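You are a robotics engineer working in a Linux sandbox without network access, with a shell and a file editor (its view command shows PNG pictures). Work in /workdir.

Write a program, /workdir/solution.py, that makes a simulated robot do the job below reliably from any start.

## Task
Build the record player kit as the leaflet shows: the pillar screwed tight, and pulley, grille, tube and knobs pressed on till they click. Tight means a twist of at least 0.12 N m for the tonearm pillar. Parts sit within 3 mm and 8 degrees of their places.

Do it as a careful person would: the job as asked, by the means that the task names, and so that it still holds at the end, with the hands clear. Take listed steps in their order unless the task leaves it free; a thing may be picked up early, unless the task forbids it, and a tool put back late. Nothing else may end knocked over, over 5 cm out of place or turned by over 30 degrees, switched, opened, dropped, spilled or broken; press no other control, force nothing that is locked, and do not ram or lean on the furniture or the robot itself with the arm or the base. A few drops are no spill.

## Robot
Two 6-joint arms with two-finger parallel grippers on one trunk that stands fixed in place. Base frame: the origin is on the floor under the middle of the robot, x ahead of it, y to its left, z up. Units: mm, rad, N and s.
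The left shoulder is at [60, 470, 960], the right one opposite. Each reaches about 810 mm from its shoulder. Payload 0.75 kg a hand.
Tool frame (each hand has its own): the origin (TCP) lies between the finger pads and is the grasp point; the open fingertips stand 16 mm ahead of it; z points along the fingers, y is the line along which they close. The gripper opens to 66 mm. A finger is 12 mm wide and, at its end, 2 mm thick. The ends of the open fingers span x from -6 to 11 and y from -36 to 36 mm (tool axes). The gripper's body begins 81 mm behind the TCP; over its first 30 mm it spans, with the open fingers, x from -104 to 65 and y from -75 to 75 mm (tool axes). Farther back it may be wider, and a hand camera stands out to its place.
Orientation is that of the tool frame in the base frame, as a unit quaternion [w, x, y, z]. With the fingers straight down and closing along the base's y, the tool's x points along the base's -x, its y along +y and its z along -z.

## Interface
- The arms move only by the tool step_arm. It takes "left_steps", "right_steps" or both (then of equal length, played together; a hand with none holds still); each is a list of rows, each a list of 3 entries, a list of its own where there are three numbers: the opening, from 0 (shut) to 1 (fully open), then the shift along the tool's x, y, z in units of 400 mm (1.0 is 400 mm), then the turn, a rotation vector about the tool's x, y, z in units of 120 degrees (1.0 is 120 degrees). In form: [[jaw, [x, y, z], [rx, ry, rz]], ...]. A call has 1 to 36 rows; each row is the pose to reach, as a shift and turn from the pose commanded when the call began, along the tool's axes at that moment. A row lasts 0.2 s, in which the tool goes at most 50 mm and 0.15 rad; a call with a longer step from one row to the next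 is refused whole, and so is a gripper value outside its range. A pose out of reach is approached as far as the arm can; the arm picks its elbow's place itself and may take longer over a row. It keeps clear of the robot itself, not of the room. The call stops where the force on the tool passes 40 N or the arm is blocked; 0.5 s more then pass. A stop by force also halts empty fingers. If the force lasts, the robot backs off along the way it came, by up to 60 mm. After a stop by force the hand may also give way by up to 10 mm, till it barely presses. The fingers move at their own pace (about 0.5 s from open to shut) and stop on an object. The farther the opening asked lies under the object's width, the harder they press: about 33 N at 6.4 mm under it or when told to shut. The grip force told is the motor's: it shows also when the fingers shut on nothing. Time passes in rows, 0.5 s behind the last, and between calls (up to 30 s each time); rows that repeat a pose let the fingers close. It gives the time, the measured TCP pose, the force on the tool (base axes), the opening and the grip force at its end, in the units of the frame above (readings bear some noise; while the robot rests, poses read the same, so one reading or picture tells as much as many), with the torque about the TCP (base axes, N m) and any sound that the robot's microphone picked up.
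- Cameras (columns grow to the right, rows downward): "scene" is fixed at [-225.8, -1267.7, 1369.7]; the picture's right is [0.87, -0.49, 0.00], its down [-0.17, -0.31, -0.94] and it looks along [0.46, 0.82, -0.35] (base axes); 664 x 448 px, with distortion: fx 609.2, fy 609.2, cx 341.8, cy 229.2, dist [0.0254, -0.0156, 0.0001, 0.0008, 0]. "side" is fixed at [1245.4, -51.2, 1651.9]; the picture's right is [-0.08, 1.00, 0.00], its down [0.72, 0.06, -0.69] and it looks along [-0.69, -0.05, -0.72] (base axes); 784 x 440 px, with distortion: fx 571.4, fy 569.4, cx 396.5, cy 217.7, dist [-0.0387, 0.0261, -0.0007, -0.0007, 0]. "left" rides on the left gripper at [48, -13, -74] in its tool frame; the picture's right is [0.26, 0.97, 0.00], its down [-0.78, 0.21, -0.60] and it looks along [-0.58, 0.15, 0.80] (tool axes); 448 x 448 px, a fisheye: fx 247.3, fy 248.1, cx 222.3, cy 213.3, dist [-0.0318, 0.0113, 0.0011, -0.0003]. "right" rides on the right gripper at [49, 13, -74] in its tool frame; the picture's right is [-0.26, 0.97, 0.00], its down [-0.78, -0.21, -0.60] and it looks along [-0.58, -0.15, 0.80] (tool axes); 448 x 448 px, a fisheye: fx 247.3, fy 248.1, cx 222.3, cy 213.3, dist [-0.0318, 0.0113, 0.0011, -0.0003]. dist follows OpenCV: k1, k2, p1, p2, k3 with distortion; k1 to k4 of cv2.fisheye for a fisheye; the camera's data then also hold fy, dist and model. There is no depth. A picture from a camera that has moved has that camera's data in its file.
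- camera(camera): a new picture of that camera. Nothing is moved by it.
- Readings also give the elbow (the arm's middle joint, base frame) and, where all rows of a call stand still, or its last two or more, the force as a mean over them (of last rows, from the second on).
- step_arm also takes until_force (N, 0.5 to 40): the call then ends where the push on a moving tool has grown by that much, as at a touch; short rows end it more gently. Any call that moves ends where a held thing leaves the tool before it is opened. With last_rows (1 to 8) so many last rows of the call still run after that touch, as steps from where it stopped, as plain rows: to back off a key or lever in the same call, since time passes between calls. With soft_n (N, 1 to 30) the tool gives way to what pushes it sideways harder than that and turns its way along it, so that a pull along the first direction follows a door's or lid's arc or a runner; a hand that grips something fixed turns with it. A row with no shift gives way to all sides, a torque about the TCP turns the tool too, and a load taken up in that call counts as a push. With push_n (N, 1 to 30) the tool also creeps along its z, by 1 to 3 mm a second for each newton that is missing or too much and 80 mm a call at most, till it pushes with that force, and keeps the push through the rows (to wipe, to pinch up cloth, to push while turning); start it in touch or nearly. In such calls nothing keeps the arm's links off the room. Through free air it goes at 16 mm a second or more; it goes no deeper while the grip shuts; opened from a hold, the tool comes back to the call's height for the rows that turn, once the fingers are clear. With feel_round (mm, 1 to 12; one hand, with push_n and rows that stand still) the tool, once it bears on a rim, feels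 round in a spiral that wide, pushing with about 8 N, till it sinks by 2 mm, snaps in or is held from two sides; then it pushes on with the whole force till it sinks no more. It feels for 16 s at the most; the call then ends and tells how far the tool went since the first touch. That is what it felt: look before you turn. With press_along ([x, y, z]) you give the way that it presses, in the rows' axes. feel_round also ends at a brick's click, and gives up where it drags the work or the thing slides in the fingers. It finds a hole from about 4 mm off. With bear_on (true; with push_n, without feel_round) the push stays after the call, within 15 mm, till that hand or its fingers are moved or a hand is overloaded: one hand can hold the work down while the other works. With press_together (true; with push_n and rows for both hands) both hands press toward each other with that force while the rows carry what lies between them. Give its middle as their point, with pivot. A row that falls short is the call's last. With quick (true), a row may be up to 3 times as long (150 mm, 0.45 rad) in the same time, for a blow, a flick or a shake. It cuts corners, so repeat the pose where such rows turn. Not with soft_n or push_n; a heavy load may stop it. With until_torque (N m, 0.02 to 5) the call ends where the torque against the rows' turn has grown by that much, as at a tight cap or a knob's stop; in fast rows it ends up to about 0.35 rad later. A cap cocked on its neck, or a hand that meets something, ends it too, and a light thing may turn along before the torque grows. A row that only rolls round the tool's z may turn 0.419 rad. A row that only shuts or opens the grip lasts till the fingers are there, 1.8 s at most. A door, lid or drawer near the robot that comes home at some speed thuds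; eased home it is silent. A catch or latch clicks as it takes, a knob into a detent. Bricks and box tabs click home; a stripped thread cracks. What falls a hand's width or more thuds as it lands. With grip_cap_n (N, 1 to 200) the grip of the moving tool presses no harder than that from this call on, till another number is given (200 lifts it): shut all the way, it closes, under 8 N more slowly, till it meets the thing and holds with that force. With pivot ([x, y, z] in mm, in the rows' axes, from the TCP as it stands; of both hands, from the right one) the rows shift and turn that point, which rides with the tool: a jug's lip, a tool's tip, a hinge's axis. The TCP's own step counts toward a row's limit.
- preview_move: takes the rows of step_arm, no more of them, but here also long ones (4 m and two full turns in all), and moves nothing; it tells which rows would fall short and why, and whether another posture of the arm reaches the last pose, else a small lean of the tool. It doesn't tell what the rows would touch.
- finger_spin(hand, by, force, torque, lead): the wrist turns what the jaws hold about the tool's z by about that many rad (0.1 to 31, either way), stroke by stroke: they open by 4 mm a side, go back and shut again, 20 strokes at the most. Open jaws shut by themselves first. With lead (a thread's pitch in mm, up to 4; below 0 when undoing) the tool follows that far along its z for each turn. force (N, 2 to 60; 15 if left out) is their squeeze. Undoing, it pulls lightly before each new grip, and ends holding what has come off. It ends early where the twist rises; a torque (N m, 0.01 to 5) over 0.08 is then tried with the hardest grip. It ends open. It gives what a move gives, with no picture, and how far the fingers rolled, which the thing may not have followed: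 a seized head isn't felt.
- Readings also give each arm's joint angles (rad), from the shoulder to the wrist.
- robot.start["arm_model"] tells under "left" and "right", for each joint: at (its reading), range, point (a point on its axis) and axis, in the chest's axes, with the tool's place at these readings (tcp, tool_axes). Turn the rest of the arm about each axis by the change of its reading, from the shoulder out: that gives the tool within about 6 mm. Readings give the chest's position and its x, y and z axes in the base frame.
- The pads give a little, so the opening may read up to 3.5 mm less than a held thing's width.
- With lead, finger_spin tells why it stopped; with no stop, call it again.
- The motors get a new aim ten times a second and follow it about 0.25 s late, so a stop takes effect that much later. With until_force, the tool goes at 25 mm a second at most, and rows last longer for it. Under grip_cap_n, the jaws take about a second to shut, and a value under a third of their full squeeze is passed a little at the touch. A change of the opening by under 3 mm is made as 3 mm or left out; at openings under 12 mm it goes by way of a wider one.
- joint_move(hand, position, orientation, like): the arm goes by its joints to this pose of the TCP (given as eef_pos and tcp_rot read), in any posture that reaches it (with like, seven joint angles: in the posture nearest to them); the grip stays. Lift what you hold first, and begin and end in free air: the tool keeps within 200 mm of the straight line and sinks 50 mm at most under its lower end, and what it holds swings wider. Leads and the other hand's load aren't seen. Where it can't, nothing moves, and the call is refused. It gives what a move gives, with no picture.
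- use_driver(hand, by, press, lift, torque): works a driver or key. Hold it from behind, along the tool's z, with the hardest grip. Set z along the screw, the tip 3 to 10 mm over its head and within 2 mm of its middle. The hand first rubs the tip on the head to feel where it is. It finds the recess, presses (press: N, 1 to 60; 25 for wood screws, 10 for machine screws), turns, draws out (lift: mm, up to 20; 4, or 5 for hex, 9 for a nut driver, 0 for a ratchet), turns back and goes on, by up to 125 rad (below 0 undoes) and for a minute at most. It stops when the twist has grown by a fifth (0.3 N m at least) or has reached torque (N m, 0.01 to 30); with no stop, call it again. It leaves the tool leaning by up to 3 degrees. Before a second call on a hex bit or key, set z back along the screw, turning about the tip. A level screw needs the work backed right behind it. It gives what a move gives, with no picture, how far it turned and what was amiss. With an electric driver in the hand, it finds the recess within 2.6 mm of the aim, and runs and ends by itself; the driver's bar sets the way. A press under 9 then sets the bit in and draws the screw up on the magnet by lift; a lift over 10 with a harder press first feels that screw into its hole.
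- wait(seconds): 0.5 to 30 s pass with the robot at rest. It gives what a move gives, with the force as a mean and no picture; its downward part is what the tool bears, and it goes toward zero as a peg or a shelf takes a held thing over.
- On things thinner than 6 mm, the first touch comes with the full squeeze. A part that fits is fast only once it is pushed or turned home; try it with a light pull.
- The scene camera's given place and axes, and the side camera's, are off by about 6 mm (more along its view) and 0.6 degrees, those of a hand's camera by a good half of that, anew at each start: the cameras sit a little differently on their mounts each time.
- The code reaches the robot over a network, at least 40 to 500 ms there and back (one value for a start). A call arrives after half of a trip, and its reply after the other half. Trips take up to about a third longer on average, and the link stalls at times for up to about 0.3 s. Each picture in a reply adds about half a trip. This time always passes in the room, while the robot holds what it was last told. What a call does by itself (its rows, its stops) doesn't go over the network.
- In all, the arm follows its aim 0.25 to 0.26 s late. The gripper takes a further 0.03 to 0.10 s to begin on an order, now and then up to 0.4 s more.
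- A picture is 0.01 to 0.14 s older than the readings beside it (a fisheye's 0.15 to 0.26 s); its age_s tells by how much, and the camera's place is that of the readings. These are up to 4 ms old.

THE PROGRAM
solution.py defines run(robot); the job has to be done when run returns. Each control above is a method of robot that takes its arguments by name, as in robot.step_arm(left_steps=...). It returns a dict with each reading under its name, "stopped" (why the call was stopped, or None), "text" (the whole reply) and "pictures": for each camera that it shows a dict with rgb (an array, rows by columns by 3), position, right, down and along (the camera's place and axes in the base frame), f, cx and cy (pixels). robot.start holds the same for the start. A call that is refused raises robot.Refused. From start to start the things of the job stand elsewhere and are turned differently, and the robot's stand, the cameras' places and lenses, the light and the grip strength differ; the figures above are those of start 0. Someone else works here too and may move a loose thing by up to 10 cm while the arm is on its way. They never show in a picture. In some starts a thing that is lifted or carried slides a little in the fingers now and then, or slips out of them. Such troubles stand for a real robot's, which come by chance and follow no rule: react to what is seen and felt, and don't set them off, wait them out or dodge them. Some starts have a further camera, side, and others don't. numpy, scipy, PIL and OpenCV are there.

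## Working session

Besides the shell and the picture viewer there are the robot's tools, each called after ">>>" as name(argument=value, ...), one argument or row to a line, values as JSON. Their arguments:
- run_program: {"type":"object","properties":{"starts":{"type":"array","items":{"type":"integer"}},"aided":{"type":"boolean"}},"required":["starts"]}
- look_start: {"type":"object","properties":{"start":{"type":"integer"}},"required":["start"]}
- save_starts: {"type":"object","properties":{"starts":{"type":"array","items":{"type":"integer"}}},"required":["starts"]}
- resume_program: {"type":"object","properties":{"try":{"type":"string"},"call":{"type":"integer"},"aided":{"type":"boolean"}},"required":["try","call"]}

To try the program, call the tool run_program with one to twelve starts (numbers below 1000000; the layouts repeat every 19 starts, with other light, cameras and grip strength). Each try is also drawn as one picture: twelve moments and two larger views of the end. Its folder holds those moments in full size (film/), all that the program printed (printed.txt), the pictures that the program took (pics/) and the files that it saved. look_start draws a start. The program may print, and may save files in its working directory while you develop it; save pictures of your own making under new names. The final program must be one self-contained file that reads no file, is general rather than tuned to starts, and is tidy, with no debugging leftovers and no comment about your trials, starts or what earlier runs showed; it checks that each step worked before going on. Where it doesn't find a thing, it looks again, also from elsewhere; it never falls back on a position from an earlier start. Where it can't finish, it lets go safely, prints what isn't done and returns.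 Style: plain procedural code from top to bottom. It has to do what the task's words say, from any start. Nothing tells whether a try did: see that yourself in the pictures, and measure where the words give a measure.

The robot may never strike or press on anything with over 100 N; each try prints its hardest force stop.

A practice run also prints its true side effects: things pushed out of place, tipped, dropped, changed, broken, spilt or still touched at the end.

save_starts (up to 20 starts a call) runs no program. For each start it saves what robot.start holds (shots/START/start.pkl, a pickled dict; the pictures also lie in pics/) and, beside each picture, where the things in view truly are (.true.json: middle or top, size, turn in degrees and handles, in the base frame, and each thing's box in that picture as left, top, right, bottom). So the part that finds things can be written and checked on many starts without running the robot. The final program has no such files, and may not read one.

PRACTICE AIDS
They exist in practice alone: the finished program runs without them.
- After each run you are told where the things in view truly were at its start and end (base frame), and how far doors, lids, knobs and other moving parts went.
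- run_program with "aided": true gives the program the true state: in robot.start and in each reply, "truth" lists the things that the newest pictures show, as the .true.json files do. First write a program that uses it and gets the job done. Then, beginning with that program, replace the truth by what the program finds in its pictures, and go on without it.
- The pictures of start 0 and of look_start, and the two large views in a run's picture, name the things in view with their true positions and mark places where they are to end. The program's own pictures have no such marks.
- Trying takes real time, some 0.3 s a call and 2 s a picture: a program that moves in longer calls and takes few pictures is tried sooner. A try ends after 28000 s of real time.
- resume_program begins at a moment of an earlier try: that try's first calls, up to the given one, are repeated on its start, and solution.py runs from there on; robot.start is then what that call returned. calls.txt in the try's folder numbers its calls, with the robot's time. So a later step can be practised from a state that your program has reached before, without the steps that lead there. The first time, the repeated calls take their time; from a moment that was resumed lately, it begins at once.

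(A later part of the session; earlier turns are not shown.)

```bash
cd /workdir && cat src/25_kit.py src/30_vision.py
```

```text
# ---------------------------------------------------------------- the kit

TABLE, TRAY_HEIGHT, PLINTH_HEIGHT = 740.0, 6.0, 40.0
TRAYS = ("left tray", "right tray")
FLIP, ALONG_Y, ACROSS = turn("x", np.pi), turn("x", -np.pi / 2), turn("z", np.pi / 2)
HOLES = {"motor": (13.4, -105, -36), "bush": (9.4, -55, 0), "pillar": (4.3, 55, 62),
         "speaker": (13.5, 112, 72), "tube": (7.4, 112, 5)}    # radius and place in the plinth's top
POST, REST_SLOT, KNOB_SHAFTS = shift(-92, -17.3, 0), shift(55, -28, 0), (shift(117, -40, 0), shift(117, -84, 0))
LEAFLET_PAGE = turn("y", -1.045) @ shift(153, 0, 0)


def tray(rings, *others):
    """A tray with its holders. A ring is given by its place, radius and height."""
    return join(block(GREY, 150, 125, -TRAY_HEIGHT, 0, corner=12), *others,
                *[rod(GREY, radius, 0, height, shift(x, y, 0)) for x, y, radius, height in rings],
                *[bore(GREY, radius - 4, x, y, height) for x, y, radius, height in rings])


def ring(finish, radius, inner, height, bevel):
    return join(rod(finish, radius, 0, height, bevel=bevel), bore(finish, inner, 0, 0, height), bore(finish, inner, 0, 0, 0, FLIP))


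SHAPES = {
    "plinth": join(
        plain(block(SKY, 150, 110, 8 - PLINTH_HEIGHT, 0, corner=16)), patch(SKY, 149, 109, 15.5, HERE),
        mark(SKY, 7.4, 5.4, 0, REST_SLOT, -1), *[bore(SKY, *hole, 0) for hole in HOLES.values()],
        plain(rod(METAL, 6, 0, 12, POST)), plain(rod(METAL, 2.5, 12, 24, POST)),
        *[plain(rod(METAL, radius, 0, top, shaft)) for shaft in KNOB_SHAFTS for radius, top in ((6.6, 3), (3, 14))]),
    "left tray": tray([(-110, 85, 13, 19), (-110, 0, 8.7, 21), (-110, -85, 17, 21)], plain(rod(GREY, 20, 0, 14, shift(50, 0, 0)))),
    "right tray": tray([(114, 30, 8.2, 13), (114, -30, 11, 11), (114, -93, 17.4, 15)],
                       *[block(GREY, 11, 2, 0, 16, shift(39, y, 0)) for y in (-39, -21)],
                       *[plain(block(GREY, 8, 2, 0, 13, shift(39, y, 0))) for y in (21, 39)],
                       *[plain(block(GREY, 5, 2.5, 0, 18, shift(-41, y, 0))) for y in (87, 103)],
                       plain(rod(GREY, 10, 0, 10, shift(52, 95, 0)))),
    "leaflet": join(plain(block(PAPER, 160, 214, -80, 0, LEAFLET_PAGE)), patch(PAPER, 153, 211, 0, LEAFLET_PAGE)),
    "robot": join(block(DARK, 170, 600, 750, 835)),
    "hand": join(block(DARK, 40, 50, -75, -25), block(DARK, 45, 95, -122, -55), rod(DARK, 65, -260, -100),
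                 block(DARK, 112, 46, -160, -60, shift(-25, 0, 0))),
    "motor": join(rod(BLUE, 15, 0, 9, bevel=1), rod(METAL, 11.9, -19.6, 0), rod(METAL, 1.8, 9, 21.4)),
    "bush": join(ring(BRASS, 14, 4.7, 9, 0.6), rod(BRASS, 7.9, -18, 0), bore(BRASS, 4.7, 0, 0, 18, FLIP)),
    "idler": ring(RED, 15, 3.2, 11, 1),
    "pulley": ring(BRASS, 7, 2.6, 14, 1),
    "hub": join(rod(CREAM, 25, 0, 16, bevel=0.5), rod(METAL, 3.4, -20, 0), rod(METAL, 3.4, 16, 38), rod(METAL, 2, 38, 40)),
    "platter": join(rod(DARK, 84.5, 0, 10), bore(DARK, 15.6, 36, 0, 10), bore(DARK, 15.6, -36, 0, 10), bore(DARK, 4.8, 0, 0, 10)),
    "adapter": ring(YELLOW, 19, 4.1, 11, 1.6),
    "rest": join(block(DARK, 9, 7, 0, 47), block(DARK, 6, 4, -14, 0),
                 *[block(DARK, 2.2, 7, 47, 56, shift(x, 0, 0)) for x in (-6.8, 6.8)]),
    "pillar": join(rod(METAL, 11.5, 0, 43, bevel=1), rod(METAL, 2.5, -11.5, 0), rod(METAL, 2, 43, 58)),
    "tonearm": join(
        rod(DARK, 11, -8, 8), bore(DARK, 3.5, 0, 0, 8), rod(METAL, 3.8, -121, -11, ALONG_Y),
        rod(DARK, 7, 15, 18, ALONG_Y), rod(METAL, 3.7, 11, 44, ALONG_Y),
        block(DARK, 10.6, 14.5, -3, 3, shift(0, -135.5, 0), 3), mark(DARK, 6.5, 9.3, 0, shift(0, -136, 3), -1)),
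    "counterweight": ring(STEEL, 12, 4.5, 18, 1.5),
    "cartridge": join(block(RED, 9, 11.8, 0, 10), block(RED, 6, 9, -11, 0), plain(rod(METAL, 0.6, -14, -11))),
    "tube": join(rod(DARK, 11, 0, 12), rod(DARK, 5.9, -10, 0), rod(METAL, 6.5, 12, 38), rod(GLASS, 10, 12, 55)),
    "speaker": join(rod(DARK, 21, 0, 9, bevel=1.2), rod(METAL, 12, -14, 0)),
    "grille": join(rod(CREAM, 25, 0, 14, bevel=0.5), bore(CREAM, 22, 0, 0, 0, FLIP)),
    "knob": join(rod(ORANGE, 11, 0, 16), bore(ORANGE, 4, 0, 0, 0, FLIP)),
}


def part(parent, seat, depth, grips, tilts, spins=None, click=False, reversible=False):
    """A part slides down its own z by depth into its seat on its parent. A grip is a frame whose y the
    fingers close along, and a width. On a level floor the part rests at one of its tilts and, unless it
    is round, at one of its spins. These angles are degrees."""
    grips = [(shift(0, 0, frame) if np.isscalar(frame) else frame, width) for frame, width in grips]
    return {"parent": parent, "seat": seat, "depth": depth, "grips": grips, "tilts": np.radians(tilts),
            "spins": np.radians(spins or [0]), "round": spins is None, "click": click, "reversible": reversible}


def in_hole(name):
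    return shift(*HOLES[name][1:], 0)


KIT = {    # in the order of the leaflet
    "motor": part("plinth", in_hole("motor"), 20, [(4.5, 30), (-9, 24)], (0, 81)),
    "bush": part("plinth", in_hole("bush"), 18, [(4.5, 28), (-9, 16)], (0, 71, 180)),
    "pulley": part("motor", shift(0, 0, 10), 11.5, [(7, 14)], (0, 90), click=True, reversible=True),
    "idler": part("plinth", POST @ shift(0, 0, 12), 12, [(5.5, 30)], (0, 90), reversible=True),
    "hub": part("bush", shift(0, 0, 9), 20, [(8, 50), (28, 7), (-11, 7)], (0, 44, 90, 134)),
    "platter": part("hub", shift(0, 0, 16), 24, [(shift(0, 0, 5) @ ACROSS, 43)], (0,), (0, 36, 72, 108, 144)),
    "adapter": part("platter", shift(0, 0, 10), 14, [(5.5, 38)], (0, 90), reversible=True),
    "rest": part("plinth", REST_SLOT, 14, [(34, 14), (shift(0, 0, 40) @ ACROSS, 18)], (0, 90), (0, 90)),
    "pillar": part("plinth", in_hole("pillar"), 11.5, [(33, 23), (22, 23)], (0, 90)),
    "tonearm": part("pillar", shift(0, 0, 51), 15, [(turn("z", angle), 22) for angle in np.radians([90, -90, 60, -60, 120, -120])]
                    + [(shift(0, -35, 0) @ turn("z", angle), 8) for angle in np.radians([90, -90])], (0,), (0,)),
    "counterweight": part("tonearm", ALONG_Y @ shift(0, 0, 18), 26, [(9, 24)], (0, 90), reversible=True),
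    "cartridge": part("tonearm", shift(0, -136, 3), 11, [(shift(0, 0, 5) @ ACROSS, 18), (5, 24)], (0, 74, 180), (0, 90)),
    "tube": part("plinth", in_hole("tube"), 10, [(7, 22), (28, 20)], (0, 91), click=True),
    "speaker": part("plinth", in_hole("speaker"), 14, [(4.5, 42), (-7, 24)], (0, 57, 180)),
    "grille": part("speaker", shift(0, 0, 1), 8, [(7, 50)], (0, 90, 180), click=True),
    "knob 1": part("plinth", KNOB_SHAFTS[0] @ shift(0, 0, 3), 11, [(8, 22)], (0, 90, 180), click=True),
    "knob 2": part("plinth", KNOB_SHAFTS[1] @ shift(0, 0, 3), 11, [(8, 22)], (0, 90, 180), click=True),
}
SEARCH_ORDER = ("platter", "adapter", "idler", "motor", "bush", "knob 1", "knob 2", "cartridge", "hub", "grille",
                "tonearm", "rest", "pulley", "speaker", "tube", "pillar", "counterweight")    # the most distinct first


# ---------------------------------------------------------------- the gripper

FINGER = np.array([    # sections of a finger: z, least and most x, inner and outer y from the pad
    [15.9, -1.7, 8.5, 0.0, 2.5],
    [0.0, -6.3, 11.5, 0.0, 9.5],
    [-38.0, -20.0, 19.0, 4.0, 28.0],
    [-53.0, -26.0, 27.0, 6.0, 33.0],
    [-75.0, -25.0, 25.0, 0.0, 40.0]])


def finger_sections(heights, width):
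    """The corners of both fingers at these tool heights: finger, height, corner, xyz."""
    low, high, inner, outer = (np.interp(-heights, -FINGER[:, 0], column) for column in FINGER.T[1:])
    corners = np.array([(x, y + width / 2, heights) for x, y in ((low, inner), (high, inner), (high, outer), (low, outer))])
    return corners.transpose(2, 0, 1) * np.array([[1, 1, 1], [1, -1, 1]])[:, None, None]


def hand_points(width):
    """Points all over the hand, the denser the nearer they are to the fingertips."""
    corners = finger_sections(np.array([15.9, 11, 5, -2, -10, -19, -29, -40, -53, -65]), width)
    rail = itertools.product((-25, 25), range(-75, 76, 15), (-75, -102))
    housing = [(x, y, z) for y in range(-26, 27, 13)
               for x, z in ((-45, -98), (-64, -98), (-82, -98), (-100, -98), (-109, -110), (-117, -122), (46, -72), (66, -72), (66, -95))]
    wrist = itertools.product((-35, 35), (-35, 35), (-150, -230))
    return np.vstack([corners.reshape(-1, 3), (corners + np.roll(corners, 1, 2)).reshape(-1, 3) / 2, [*rail, *housing, *wrist]])


def fingertip_shape():
    """The outline that the tips of the open fingers show to their own camera."""
    lines = np.array([[(-1.7, 33, 15.9), (-8, 34.5, -5), (-1, 0, 0)], [(-1.7, 33, 15.9), (8, 33, 15.9), (0, 0, 1)],
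                      [(8.4, 35, 15.9), (12.3, 45, -5), (0, 1, 0)]])
    edges = [records(EDGE, HERE, np.linspace(start, end, 10)[1:-1], unit(end - start), out, -UP, UP, True, DARK)
             for start, end, out in np.vstack([lines, lines * [1, -1, 1]])]
    return {"solids": NO_SOLIDS, "edges": np.concatenate(edges)}


# ---------------------------------------------------------------- pictures

TABLE_COLOUR = np.array([0.502, 0.57, 0.545], np.float32)
FIELD = np.stack(np.meshgrid(np.arange(200, 800, 4.0), np.arange(-600, 680, 4.0), [TABLE + 14], indexing="ij"), -1)[:, :, 0]


def lens(view, local):
    """The pixels of points that are given in the camera's frame."""
    radial = length(local[..., :2]) + 1e-9
    angle = np.arctan2(radial, local[..., 2])
    scale = angle * np.polyval(view["bend"], angle ** 2) / radial
    return (local[..., :2] * scale[..., None] * view["focal"] + view["centre"]).astype(np.float32)


def project(view, points, pose=HERE):
    return lens(view, transform(inverse(view["pose"]) @ pose, points))


def sample(image, pixels, mode=cv2.INTER_LINEAR):
    if not pixels.size:
        return np.zeros(pixels.shape[:-1] + image.shape[2:], image.dtype)
    values = cv2.remap(image, pixels.reshape(len(pixels), -1, 2).astype(np.float32), None, mode)
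    return values.reshape(pixels.shape[:-1] + image.shape[2:])


def make_view(arm, picture):
    """A hand camera's picture with its pose, the pixels that the hand leaves free, and colours balanced on the table."""
    tool = make_pose((camera_pose(picture) @ inverse(arm["given_mount"]))[:3, :3], arm["read"][:3, 3])
    view = {"hand": arm["hand"], "joints": solve_joints(inverse(arm["shoulder"]) @ tool), "width": arm["width"],
            "focal": np.array([picture["f"], picture["fy"]]), "centre": np.array([picture["cx"], picture["cy"]]),
            "bend": np.r_[picture["dist"][::-1], 1.0]}
    place_view(arm, view)
    rgb = picture["rgb"].astype(np.float32)
    pixels = project(view, FIELD[::3, ::3])
    gains = TABLE_COLOUR / (sample(cv2.blur(rgb, (5, 5)), pixels)[sample(view["free"], pixels) > 0] + 1)
    if "tint" not in arm:
        greenness = np.minimum(gains[:, 0], gains[:, 2]) / gains[:, 1]
        arm["tint"] = np.median((gains / gains[:, 1:2])[greenness > np.median(greenness)], 0)
    table = np.abs(gains / gains[:, 1:2] - arm["tint"]).max(1) < 0.04
    if table.sum() > 50:
        arm["gain"] = np.percentile(gains[table, 1], 40)
    view["rgb"] = (rgb + 2 * np.maximum(rgb - 240, 0)) * np.float32(arm["tint"] * arm["gain"])
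    return view


def place_view(arm, view):
    """Give a view the pose and the finger mask that follow from its arm's calibration."""
    view["tool"] = tool_at(arm, view["joints"])
    view["pose"] = view["tool"] @ arm["mount"]
    free = np.zeros((448, 448), np.uint8)
    cv2.circle(free, tuple(int(v) for v in view["centre"]), 247, 1, -1)
    free[385:] = 0
    for finger in project(view, finger_sections(np.linspace(15.5, -75, 13), view["width"]), view["tool"]):
        for ends in zip(finger, finger[1:]):
            cv2.fillConvexPoly(free, cv2.convexHull(np.vstack(ends).round().astype(np.int32)), 0)
    view["free"] = cv2.erode(free, np.ones((5, 5)), borderValue=0)


def likeness(colours, finish, glare=1.0):
    """How well colours suit a finish, from 0 to 1."""
    if not colours.size:
        return np.zeros(colours.shape[:-1])
    hsv = cv2.cvtColor(np.maximum(colours, 0).reshape(1, -1, 3), cv2.COLOR_RGB2HSV).reshape(colours.shape)
    hue, saturation, value = np.moveaxis(hsv, -1, 0)
    saturation = saturation * np.minimum(value / 0.3, 1)
    own_hue, spread, pale, vivid, dim, bright, credit = np.moveaxis(LOOKS[finish], -1, 0)
    toward, aside = saturation * np.cos(np.radians(hue - own_hue)), saturation * np.sin(np.radians(hue - own_hue))
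    misses = ((np.abs(aside) - 0.025) / (0.03 + np.radians(spread) * np.abs(toward)) - 0.5,
              np.maximum((pale - toward) / (0.04 + 0.4 * np.abs(pale)), (toward - vivid) / (0.04 + 0.4 * vivid)),
              np.maximum(dim - value, value - bright) / 0.1)
    white = np.clip((colours.min(-1) - 0.56) / 0.06, 0, 1)
    return np.maximum(np.prod([np.clip(1 - miss, 0, 1) for miss in misses], 0), glare * credit * white)


def hidden(solids, eye, points):
    """Which points lie behind one of the solids."""
    frames = inverse(solids["frame"])
    start = transform(frames, points + 1.5 * unit(eye - points))
    ray = transform(frames, np.atleast_2d(eye)) - start + 1e-9
    half = solids["half"][:, None] - 0.25
    enter = np.maximum(((-np.sign(ray) * half - start) / ray).max(-1), 0)
    leave = np.minimum(((np.sign(ray) * half - start) / ray).min(-1), 1)
    nearest = np.clip(-dot(start[..., :2], ray[..., :2]) / dot(ray[..., :2], ray[..., :2]), enter, leave)
    return ((enter < leave) & (gaps_within(solids, start + nearest[..., None] * ray) < -0.2)).any(0)


def facing(table, eye):
    """Which samples of a shape face the eye (one or an array of eyes), and which lie on its silhouette."""
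    sight = eye[..., None, :] - table["point"]
    if table.dtype == SKIN:
        front = dot(unit(sight), table["out"]) > 0.3
        return front, front
    one, other = dot(sight, table["face"]) > 0, dot(sight, table["other face"]) > 0
    return (one != other) | (one & other & table["sharp"]), one != other


def in_sight(view, shape, kind, pose, blockers):
    """The edge or skin samples that a view shows, whether they lie on the silhouette, and their pixels."""
    eye = transform(inverse(pose), view["pose"][:3, 3])
    front, contour = facing(shape[kind], eye)
    table, contour = shape[kind][front], contour[front]
    pixels = project(view, table["point"], pose)
    seen = sample(view["free"], pixels, cv2.INTER_NEAREST) > 0
    solids = opaque(np.concatenate([shape["solids"], placed(blockers, inverse(pose))]))
    seen[seen] = ~hidden(solids, eye, table["point"][seen])
    return table[seen], contour[seen], pixels[seen], eye


# ---------------------------------------------------------------- fitting shapes to pictures

def edge_clues(view, shape, pose, blockers, reach, swell=0.0):
    """For each edge sample in sight: how a twist or a swelling of the shape moves it across itself (pixels),
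    its worth, and the offsets and strengths of the picture's edges within reach of it."""
    edges, contour, pixels, eye = in_sight(view, shape, "edges", pose, blockers)
    across = unit(np.cross(edges["point"] - eye, edges["along"]))
    across *= np.sign(dot(across, edges["out"]))[:, None]
    along = unit(project(view, edges["point"] + 0.3 * edges["along"], pose) - pixels)
    normal = along[:, ::-1] * [1, -1]
    gain = dot(project(view, edges["point"] + 0.3 * across, pose) - pixels, normal) / 0.3
    normal *= np.sign(gain)[:, None]
    steps = np.arange(-reach - 2.5, reach + 2.6, 0.5)
    lines = pixels[:, None] + (steps + swell * np.abs(gain)[:, None])[..., None] * normal[:, None]
    one, other = (sample(view["rgb"], lines + side * along[:, None], cv2.INTER_CUBIC) for side in (-0.75, 0.75))
    colours = (one + other) / 2
    light = np.where((edges["finish"] == METAL)[:, None, None], colours, colours ** 2)
    slope = length(light[:, 5:-3] - light[:, 3:-5] + light[:, 6:-2] - light[:, 2:-6])
    contrast = np.maximum(length(colours[:, 7:-1] - colours[:, 1:-7]) - length(one - other)[:, 4:-4], 0)
    contrast /= 0.05 + 0.15 * colours[:, 4:-4].max(-1)
    like = likeness(colours, edges["finish"][:, None])
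    inside = like[:, :-8]
    suits = np.where(contour[:, None], 0.2 + 0.35 * inside + 0.45 * np.clip(inside - like[:, 8:], 0, 1), 0.6)
    free = sample(view["free"], lines, cv2.INTER_NEAREST)[:, 4:-4]
    before, peak, after = slope[:, :-2], slope[:, 1:-1], slope[:, 2:]
    strength = (peak >= before) * (peak > after) * (suits * free * contrast ** 2 / (1 + contrast ** 2))[:, 1:-1]
    offsets = steps[5:-5] + 0.25 * np.clip((after - before) / np.maximum(2 * peak - before - after, 1e-6), -1, 1)
    jut = dot(across, edges["out"])
    offsets += (np.abs(gain) * edges["bevel"] * np.where(contour, jut - 1, 0.3 * jut))[:, None]
    moves = np.c_[np.cross(edges["point"], across), across, np.ones(len(edges))] * np.abs(gain)[:, None]
    return moves, np.where(contour, 1.0, 0.4), offsets, strength


def stiffness(turns, shifts):
    """The information in a pose that is known to so many rad and mm."""
    return np.diag(np.r_[np.ones(3) * turns, np.ones(3) * shifts] ** -2.0)


def refine(views, shape, pose, trust, blockers=NO_SOLIDS, reaches=(5, 3, 2, 1.5), slack=0.001):
    """Draw a shape onto the edges in the views, which may show it fatter or leaner by some slack.
    Gives its pose and the information that they hold on it."""
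    start, swell, trust = pose, 0.0, block_diag(trust, slack ** -2)
    for reach in reaches:
        moves, worth, offsets, strength = map(np.concatenate, zip(*[edge_clues(view, shape, pose, blockers, reach, swell) for view in views]))
        rows, change, strayed = np.arange(len(moves)), np.zeros(7), np.r_[to_twist(inverse(start) @ pose), swell]
        for spread in reach * np.array([0.7, 0.6, 0.5, 0.4, 0.35]):
            pull = strength / (1 + ((offsets - (moves @ change)[:, None]) / spread) ** 2) ** 1.5
            best = pull.argmax(1)
            weighted = moves.T * (worth * pull[rows, best] / spread ** 2)
            information = weighted @ moves
            change = np.linalg.solve(information + trust, weighted @ offsets[rows, best] - trust @ strayed)
        pose, swell = pose @ from_twist(change), swell + change[6]
    return pose, information[:6, :6]


def agreement(views, shape, pose, blockers=NO_SOLIDS):
    """How well the views bear out a shape at a pose by its edges and colours, from 0 to 1."""
    found, sought, alike, tried = 0.0, 5.0, 0.0, 1.0
    for view in views:
        _, worth, offsets, strength = edge_clues(view, shape, pose, blockers, 2)
        found += worth @ (strength * np.exp(-0.5 * offsets ** 2)).max(1)
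        sought += worth.sum()
        skin, _, pixels, _ = in_sight(view, shape, "skin", pose, blockers)
        alike += likeness(sample(view["rgb"], pixels), skin["finish"]).sum()
        tried += len(skin)
    return found / sought * alike / tried


def floor_maps(view, centre, count, grain, finishes):
    """A view laid onto a level grid: its edges in eight directions and its likeness to some finishes.
    Each map is zero where the view tells nothing."""
    steps = np.arange(-2 * count, 2 * count + 1) * grain / 2
    pixels = project(view, centre + np.stack(np.broadcast_arrays(steps[:, None], steps, 0), -1))
    colours = cv2.GaussianBlur(sample(view["rgb"], pixels), (3, 3), 0.6)
    by_x, by_y = np.gradient(colours, axis=(0, 1))
    cosine, sine = dot(by_x, by_x) - dot(by_y, by_y), 2 * dot(by_x, by_y)
    size = np.hypot(cosine, sine) + 0.04 ** 2
    maps = [cv2.dilate(np.maximum(cosine * c + sine * s, 0) ** 2 / size ** 2, np.ones((3, 3)))[::2, ::2] - 0.25
            for c, s, _ in level(np.arange(8) * np.pi / 4).tolist()]
    maps += [likeness(colours[::2, ::2], finish) - 0.6 for finish in finishes]
    return np.array(maps, np.float32) * sample(view["free"], pixels[::2, ::2], cv2.INTER_NEAREST)


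def search(views, shape, poses, span, grain, count):
    """Slide a shape in each of these poses over the views, up to span sideways. Gives the best few poses."""
    centre = transform(poses, shape["hull"].mean(0)).mean(0)
    slide = int(span / grain)
    extent = slide + int(1.6 * length(shape["hull"] - shape["hull"].mean(0)).max() / grain) + 4
    finishes = np.unique(shape["skin"]["finish"])
    scores = np.zeros((len(poses), 2 * slide + 1, 2 * slide + 1))
    for view in views:
        maps = floor_maps(view, centre, extent, grain, finishes)
        windows = np.lib.stride_tricks.sliding_window_view(maps, scores.shape[1:], (1, 2))
        eye = view["pose"][:3, 3]
        eyes = transform(inverse(poses), eye)
        for table in (shape["edges"], shape["skin"]):
            which, index = np.nonzero(facing(table, eyes)[1])
            seen = ~hidden(opaque(shape["solids"]), eyes[which], table["point"][index])
            which, shown = which[seen], table[index[seen]]
            rays = dot(poses[which, :3, :3], shown["point"][:, None]) + poses[which, :3, 3] - eye
            spots = (eye - centre + rays * (centre[2] - eye[2]) / rays[:, 2:])[:, :2]
            cells = np.clip(np.round(spots / grain).astype(int) + extent - slide, 0, 2 * (extent - slide))
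            if table.dtype == EDGE:
                across = np.cross(rays, dot(poses[which, :3, :3], shown["along"][:, None]))
                layers = np.round(heading(across) * 8 / np.pi).astype(int) % 8
            else:
                layers = 8 + np.searchsorted(finishes, shown["finish"])
            for rows in np.split(np.arange(len(which)), np.flatnonzero(np.diff(which)) + 1):
                scores[which[rows[:1]]] += windows[layers[rows], cells[rows, 0], cells[rows, 1]].sum(0) / (len(rows) + 1)
    scores = scores.reshape(len(poses), -1)
    x, y = np.array(np.divmod(scores.argmax(1), 2 * slide + 1)) - slide
    best = []
    for pose in (shift(x * grain, y * grain, 0) @ poses)[np.argsort(-scores.max(1))]:
        if len(best) < count and all(np.sum(pose[:3, :3] * other[:3, :3]) < 2.75 for other in best):
            best.append(pose)
    return best
```

```bash
cd /workdir && cat src/40_calibration.py src/45_finding.py
```

```text
# ---------------------------------------------------------------- calibration

ARM_DOUBT = np.r_[0.02, 0.02, 0.03, 0.05, 0.05, 0.05, 0.006, 0.006, 3, 3, 5, 0.006, 0.006, 0.006, 4, 4, 4]


def set_errors(arm, errors):
    """Take on joint offsets and errors in the poses of the arm's base and of its camera."""
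    arm["errors"], arm["offsets"] = errors, errors[:6]
    arm["base"] = arm["shoulder"] @ from_twist(np.insert(errors[6:11], 2, 0.0))
    arm["mount"] = arm["given_mount"] @ from_twist(errors[11:])


def on_table(x, y, yaw):
    """The pose of the plinth as it stands on the table."""
    return shift(x, y, TABLE + PLINTH_HEIGHT) @ turn("z", yaw)


def plinth_guesses(cell, view):
    """Where a view may show the plinth, the most likely first."""
    shape, plinth = SHAPES["plinth"], cell["poses"].get("plinth")
    if plinth is None:
        yield from search([view], shape, on_table(510, 40, spaced(0, 2 * np.pi, 0.08)), 220, 8, 3)
    else:
        yield plinth
        yield from search([view], shape, plinth @ turn("z", np.arange(-0.45, 0.46, 0.045)), 130, 6, 1)


def sight_plinth(cell, view):
    """Where a view's camera sees the plinth and how surely, or None if it doesn't see it clearly."""
    shape, best, sighting = SHAPES["plinth"], 0.35, None
    for guess in plinth_guesses(cell, view):
        pose, information = refine([view], shape, guess, stiffness(0.05, 20), reaches=(12, 8, 5, 3, 2, 1.5))
        doubt = np.linalg.inv(information + stiffness(1, 1000)) + np.linalg.inv(stiffness(0.002, 0.4))
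        score = agreement([view], shape, pose)
        if score > best and np.trace(doubt[3:, 3:]) < 4.0:
            best, sighting = score, {"hand": view["hand"], "joints": view["joints"], "seen": inverse(view["pose"]) @ pose,
                                     "weight": np.linalg.cholesky(np.linalg.inv(doubt)).T}
        if best > 0.55:
            break
    return sighting


def plinth_misses(cell, errors, stands):
    """How far each sighting of the plinth, and each hand's fingertips, lie from where they should be."""
    for hand, own in zip(HANDS, np.split(errors, 2)):
        set_errors(cell[hand], own)
    base, offsets, mount = (np.array([cell[one["hand"]][key] for one in cell["sightings"]]) for key in ("base", "offsets", "mount"))
    joints, seen, weight = (np.array([one[key] for one in cell["sightings"]]) for key in ("joints", "seen", "weight"))
    miss = inverse(base @ arm_frames(joints + offsets)[-1] @ mount @ seen) @ on_table(*stands.T)
    tips = [np.r_[0, 0, 0, (cell[hand]["mount"] @ cell[hand]["fingertips"])[:3, 3] / 0.25]
            for hand in HANDS if "fingertips" in cell[hand]]
    return np.vstack([dot(weight, to_twist(miss)[:, None]), *tips])


def solve_calibration(cell):
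    """Find the errors of both arms that bring the sightings of the plinth together. The plinth may have been
    moved between any two of them; a move that comes out small is taken for none."""
    count, plinth = len(cell["sightings"]), cell["poses"]["plinth"]
    errors, doubt = np.r_[cell["left"]["errors"], cell["right"]["errors"]], np.r_[ARM_DOUBT, ARM_DOUBT]
    moves, leeway = np.zeros((count, 3)), np.full(count, 8.0)
    moves[0] = *plinth[:2, 3], heading(plinth[:3, 0])
    for tolerance in (1e3, 30, 10, 4, 2, 2, 2, 2):
        stands = moves.cumsum(0)
        misses = plinth_misses(cell, errors, stands)
        by_error = [plinth_misses(cell, errors + nudge, stands) - misses for nudge in np.eye(len(errors)) * 1e-6]
        by_stand = [plinth_misses(cell, errors, stands + nudge) - misses for nudge in np.eye(3) * 1e-6]
        slopes = np.array(by_error + [slope * later[:, None] for later in np.tri(len(misses), count).T for slope in by_stand]) * 1e6
        weights = 1 / np.sqrt(1 + np.mean(misses ** 2, 1, keepdims=True) / tolerance ** 2)
        slopes, trust = (slopes * weights).reshape(len(slopes), -1), np.r_[doubt, np.outer(np.r_[1e6, leeway[1:]], [1, 1, 0.003]).ravel()] ** -2
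        step = np.linalg.solve(slopes @ slopes.T + np.diag(trust), slopes @ (misses * weights).ravel() + trust * np.r_[errors, moves.ravel()])
        errors, moves = errors - step[:len(errors)], moves - step[len(errors):].reshape(-1, 3)
        leeway = 0.01 + length(moves * [1, 1, 200]) ** 2 / 12
    plinth_misses(cell, errors, moves.cumsum(0))
    cell["poses"]["plinth"] = on_table(*moves.sum(0))
    for view in cell["views"]:
        place_view(cell[view["hand"]], view)
    return moves


def learn_from(cell, view):
    """Add what a view shows of the plinth to the calibration. Tells whether it shows it."""
    cell["views"].append(view)
    sighting = sight_plinth(cell, view)
    if sighting:
        cell["poses"].setdefault("plinth", view["pose"] @ sighting["seen"])
        cell["sightings"].append(sighting)
        solve_calibration(cell)
    return bool(sighting)


# ---------------------------------------------------------------- finding things

SURE = 0.45                               # a score at which a search needs to go no further
CLEAR = 0.3                               # a score below which a find needs a closer look
LIKELY = 0.14                             # a score below which a part counts as not seen
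EXPECTED = 0.09                           # the same for a part at the place where it should be
PERCH = {"platter": 14, "tonearm": 8}     # how high these parts lie on their holders
TWO_ENDED = ("hub", "pillar")             # parts whose two ends differ only in the lengths of their pins


def shape_of(name):
    return SHAPES[name.rstrip(" 12")]


def obstacles(cell, without=()):
    """The solids of all things whose poses are known."""
    return np.concatenate([NO_SOLIDS] + [placed(shape_of(name)["solids"], pose)
                                         for name, pose in cell["poses"].items() if name not in without])


def near(solids, place, distance):
    return solids[gaps(solids, place[None])[:, 0] < distance]


def middle(name, pose):
    hull = shape_of(name)["hull"]
    return transform(pose, (hull.min(0) + hull.max(0)) / 2)


def radius_of(name):
    return length(shape_of(name)["hull"] - middle(name, HERE)).max()


def set_down(name, poses, place, floor):
    """These poses of a part, shifted so that it lies on a floor at a place."""
    lowest = transform(poses, shape_of(name)["hull"])[..., 2].min(-1)
    return make_pose(None, np.c_[(place - middle(name, poses))[:, :2], floor - lowest]) @ poses


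def flipped(name, pose):
    """The pose of a part that is turned end for end about the middle of its body."""
    body = shape_of(name)["solids"]["frame"][0]
    return pose @ body @ FLIP @ inverse(body)


def floor_at(cell, places):
    """The height of the table, tray, plinth or platter under a place or an array of them."""
    floors = np.full(np.shape(places)[:-1], TABLE)
    for name in {*TRAYS, "plinth", "platter"} & cell["poses"].keys():
        body = placed(SHAPES[name]["solids"][:1], cell["poses"][name])
        height = body["frame"][0, 2, 3]
        over = gaps(body, np.reshape(places, (-1, 3)) * [1, 1, 0] + height * UP).reshape(floors.shape) < 0
        floors = np.maximum(floors, over * (height + body["half"][0, 2]))
    return floors


def over_table(cell, places, margin):
    """Which places lie within the table's ends."""
    return np.abs(places[..., 1] - np.mean([cell["poses"][tray][1, 3] for tray in TRAYS])) < 600 - margin


def best_views(views, place, radius, count, blockers=NO_SOLIDS):
    """The views that show a place best, from different sides."""
    sights = np.array([view["pose"][:3, 3] for view in views]) - place
    worth = np.array([sample(view["free"], project(view, np.vstack([ring_round(place, radius), place]))).mean() ** 3 for view in views])
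    worth *= np.minimum(unit(sights)[:, 2], 0.8) ** 2 / length(sights) / (1 + hidden(blockers, place + sights, place + 0 * sights))
    chosen = []
    while len(chosen) < count and worth.max() > 0.0004:
        chosen.append(worth.argmax())
        worth *= np.minimum(length(unit(sights) - unit(sights[chosen[-1]])) / 0.5, 1)
    return [views[index] for index in chosen]


def resting_poses(name, place, floor, tilts):
    """The ways in which a part may lie at a place with these tilts."""
    step = min(0.3, 7 / radius_of(name))
    poses = []
    for tilt in tilts:
        yaws = spaced(0, 2 * np.pi, step / max(np.sin(tilt), 0.01) if KIT[name]["round"] else step)
        poses += [turn("z", yaws) @ turn("y", tilt) @ turn("z", spin) for spin in KIT[name]["spins"][:None if tilt else 1]]
    return set_down(name, np.concatenate(poses), place, floor)


def gliding(name, pose, tilt, height):
    """The information in a pose that is free to glide and swivel, and known so well in tilt and height."""
    lever = np.eye(6)
    lever[3:, :3] = np.cross(middle(name, HERE), np.eye(3))
    lever = np.kron(np.eye(2), pose[:3, :3]) @ lever
    return lever.T @ stiffness([tilt, tilt, 0.3], [8, 8, height]) @ lever


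def likely_places(cell, name, views):
    """Where the views show the part's main finish and some edges, off the things that are known, and how strongly."""
    body = shape_of(name)["solids"][0]
    finish = body["finish"]
    known = [transform(pose, shape_of(other)["hull"][::2]) for other, pose in cell["poses"].items()
             if other != name and other in (*KIT, "leaflet")]
    field = FIELD + np.maximum(floor_at(cell, FIELD) - TABLE - TRAY_HEIGHT, 0)[..., None] * UP
    alike, busy, total = np.zeros((3,) + field.shape[:2], np.float32)
    for view in views:
        unknown = view["free"].copy()
        for hull in known:
            if transform(inverse(view["pose"]), hull)[:, 2].min() > 0:
                cv2.fillConvexPoly(unknown, cv2.convexHull(project(view, hull).astype(np.int32)), 0)
        pixels, sight = project(view, field), view["pose"][:3, 3] - field
        weight = sample(cv2.erode(unknown, np.ones((5, 5))), pixels) * (150 * sight[..., 2] / dot(sight, sight)) ** 3
        contrast = cv2.morphologyEx(view["rgb"], cv2.MORPH_GRADIENT, np.ones((5, 5)))
        alike += weight * likeness(sample(view["rgb"], pixels), finish, 1 if finish in (METAL, CREAM) else 0)
        busy += weight * np.clip(sample(contrast, pixels).max(-1) / 0.15 - 0.4, 0, 1)
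        total += weight
    heat = np.prod([cv2.GaussianBlur(layer / (total + 0.05), (0, 0), max(1.8, body["half"].max() / 10)) for layer in (alike, busy)], 0)
    beside_furniture = gaps(obstacles(cell, KIT), FIELD.reshape(-1, 3)).min(0).reshape(heat.shape) < 7
    heat *= over_table(cell, FIELD, 15) / (1 + beside_furniture)
    others = obstacles(cell, (name, *TRAYS, "plinth"))
    while heat.max() > 0.02:
        place = field.reshape(-1, 3)[heat.argmax()]
        taken = len(near(others, place, 2)) > 0
        if not taken:
            yield place, heat.max()
        heat[length(field - place) < (10 if taken else max(26, body["half"].max()))] = 0


def judge(cell, name, views, pose):
    """How well the views bear out a part at a pose. It must not float, run into other things, or borrow their outlines."""
    shape, centre = shape_of(name), middle(name, pose)
    others, body = near(obstacles(cell, (name,)), centre, 150), shape["solids"][:1]
    core = transform(pose, 0.75 * shape["hull"][gaps(body, shape["hull"])[0] < 0.1] + 0.25 * body["frame"][0, :3, 3])
    room = np.minimum(gaps(others, core).min(0, initial=9), core[:, 2] + 2 - TABLE)
    lookalikes = others[(others["finish"] == PAPER) | (others["finish"] == GREY) & (others["half"][:, 0] < 50) & (pose[2, 2] < 0.97)]
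    borrowed = np.mean([hidden(lookalikes, core + 50 * unit(core - view["pose"][:3, 3]), core) for view in views])
    floating = transform(pose, shape["hull"])[:, 2].min() - floor_at(cell, centre) - PERCH.get(name, 0)
    natural = abs(floating) < 2 and np.abs(np.arccos(np.clip(pose[2, 2], -1, 1)) - KIT[name]["tilts"]).min() < 0.06
    return (agreement(views, shape, pose, others) * np.clip(1 - 4 * np.mean(room < 0) - 0.8 * borrowed, 0, 1)
            * np.interp(floating + PERCH.get(name, 0) / 2, [-12, -7, 14, 28], [0, 1, 1, 0]) * (1 if natural else 0.85))


def still_there(cell, name, views):
    """Whether the views show a loose part about where it was."""
    pose, shape = cell["poses"][name], shape_of(name)
    others = near(obstacles(cell, (name,)), middle(name, pose), 150)
    return agreement(views, shape, refine(views, shape, pose, stiffness(0.02, 1.5), others)[0], others) > EXPECTED


def best_of(cell, name, views, poses):
    return max(((judge(cell, name, views, pose), pose) for pose in poses), key=lambda found: found[0])


def right_way_round(name, views, pose, blockers):
    """The pose of a part or, if the tips of its pins speak for that, its reverse."""
    if name not in TWO_ENDED:
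        return pose
    edges = SHAPES[name]["edges"]
    heights = edges["point"][:, 2]
    tips = dict(SHAPES[name], edges=edges[(heights < heights.min() + 3) | (heights > heights.max() - 3.5)])
    return max(pose, flipped(name, pose), key=lambda way: agreement(views, tips, way, blockers) * (1 + 0.12 * way[2, 2]))


def find_at(cell, name, views, place):
    """The best pose of a part near a place, with its score. It may rest on the floor or lean on something."""
    shape, radius, kit = shape_of(name), radius_of(name), KIT[name]
    others, floor = near(obstacles(cell, (name,)), place, radius + 80), floor_at(cell, place)
    views = best_views(views, place, radius, 4, others)
    if not views:
        return 0.0, None
    span, grain = (20, 2) if radius < 30 else (30, 2) if radius < 50 else (110, 3)
    guesses = search(views[:3], shape, resting_poses(name, place, floor + PERCH.get(name, 0), kit["tilts"]), span, grain, 3)
    poses = [refine(views, shape, guess, gliding(name, guess, 0.005, 0.1), others, (6, 4, 2, 1.5))[0] for guess in guesses]
    score, pose = best_of(cell, name, views, poses)
    guesses = [pose]
    if score < SURE:
        leaning = np.radians([22, 50, 76, 104, 130][:3 if kit["reversible"] else 5] if kit["round"] else [-18, 18])
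        place, span = (place, span) if span < 50 else (middle(name, pose), 40)
        guesses += [search(views[:3], shape, resting_poses(name, place, floor + rise, tilts), span, grain, 1)[0]
                    for rise, tilts in ((1, leaning), (1 if name in PERCH else 11, kit["tilts"]))]
    poses = [pose] + [refine(views, shape, guess, stiffness(0.3, 8), others, (6, 4, 3, 2, 1.5))[0] for guess in guesses]
    return best_of(cell, name, views, poses + [flipped(name, pose) for pose in poses if kit["round"] and not kit["reversible"]])


def polish(cell, name, views, pose):
    """Jog a fit that may have caught on a shadow or a highlight. Gives the best score and pose."""
    shape, centre = shape_of(name), shift(*middle(name, HERE))
    others = near(obstacles(cell, (name,)), middle(name, pose), 150)
    sizes = np.abs(shape["hull"] - centre[:3, 3]).max(0)
    spread = np.r_[np.minimum(7 / np.maximum(np.roll(sizes, 1), np.roll(sizes, 2)), 0.3), 2.5, 2.5, 2.5]
    score = judge(cell, name, views, pose)
    for _ in range(16):
        guess = pose @ centre @ from_twist(cell["dice"].normal(0, spread)) @ inverse(centre)
        score, pose = best_of(cell, name, views, [pose, refine(views, shape, guess, stiffness(0.3, 8), others, (6, 4, 3, 2, 1.5))[0]])
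    return score, right_way_round(name, views, pose, others)


def find(cell, name, views):
    """The best pose of a part anywhere in the views, with its score."""
    best, enough = (0.0, None), 0.0
    for place, heat in itertools.islice(likely_places(cell, name, views), 10):
        if best[0] > SURE or heat < enough:
            break
        found = find_at(cell, name, views, place)
        if found[0] > best[0]:
            best, enough = found, 1.8 * found[0] * heat
    return best


def find_furniture(cell, name, views, place):
    """The pose of a tray or of the leaflet, which stands level somewhere round a place."""
    shape = SHAPES[name]
    poses = shift(*place) @ turn("z", np.arange(-0.4, 0.41, 0.04))
    guess = search(best_views(views, np.array(place), 120, 6), shape, poses, 180, 6, 1)[0]
    return refine(views, shape, guess, stiffness([1e-4, 1e-4, 0.1], [10, 10, 0.01]), obstacles(cell, (name,)), (8, 5, 3, 2))[0]
```

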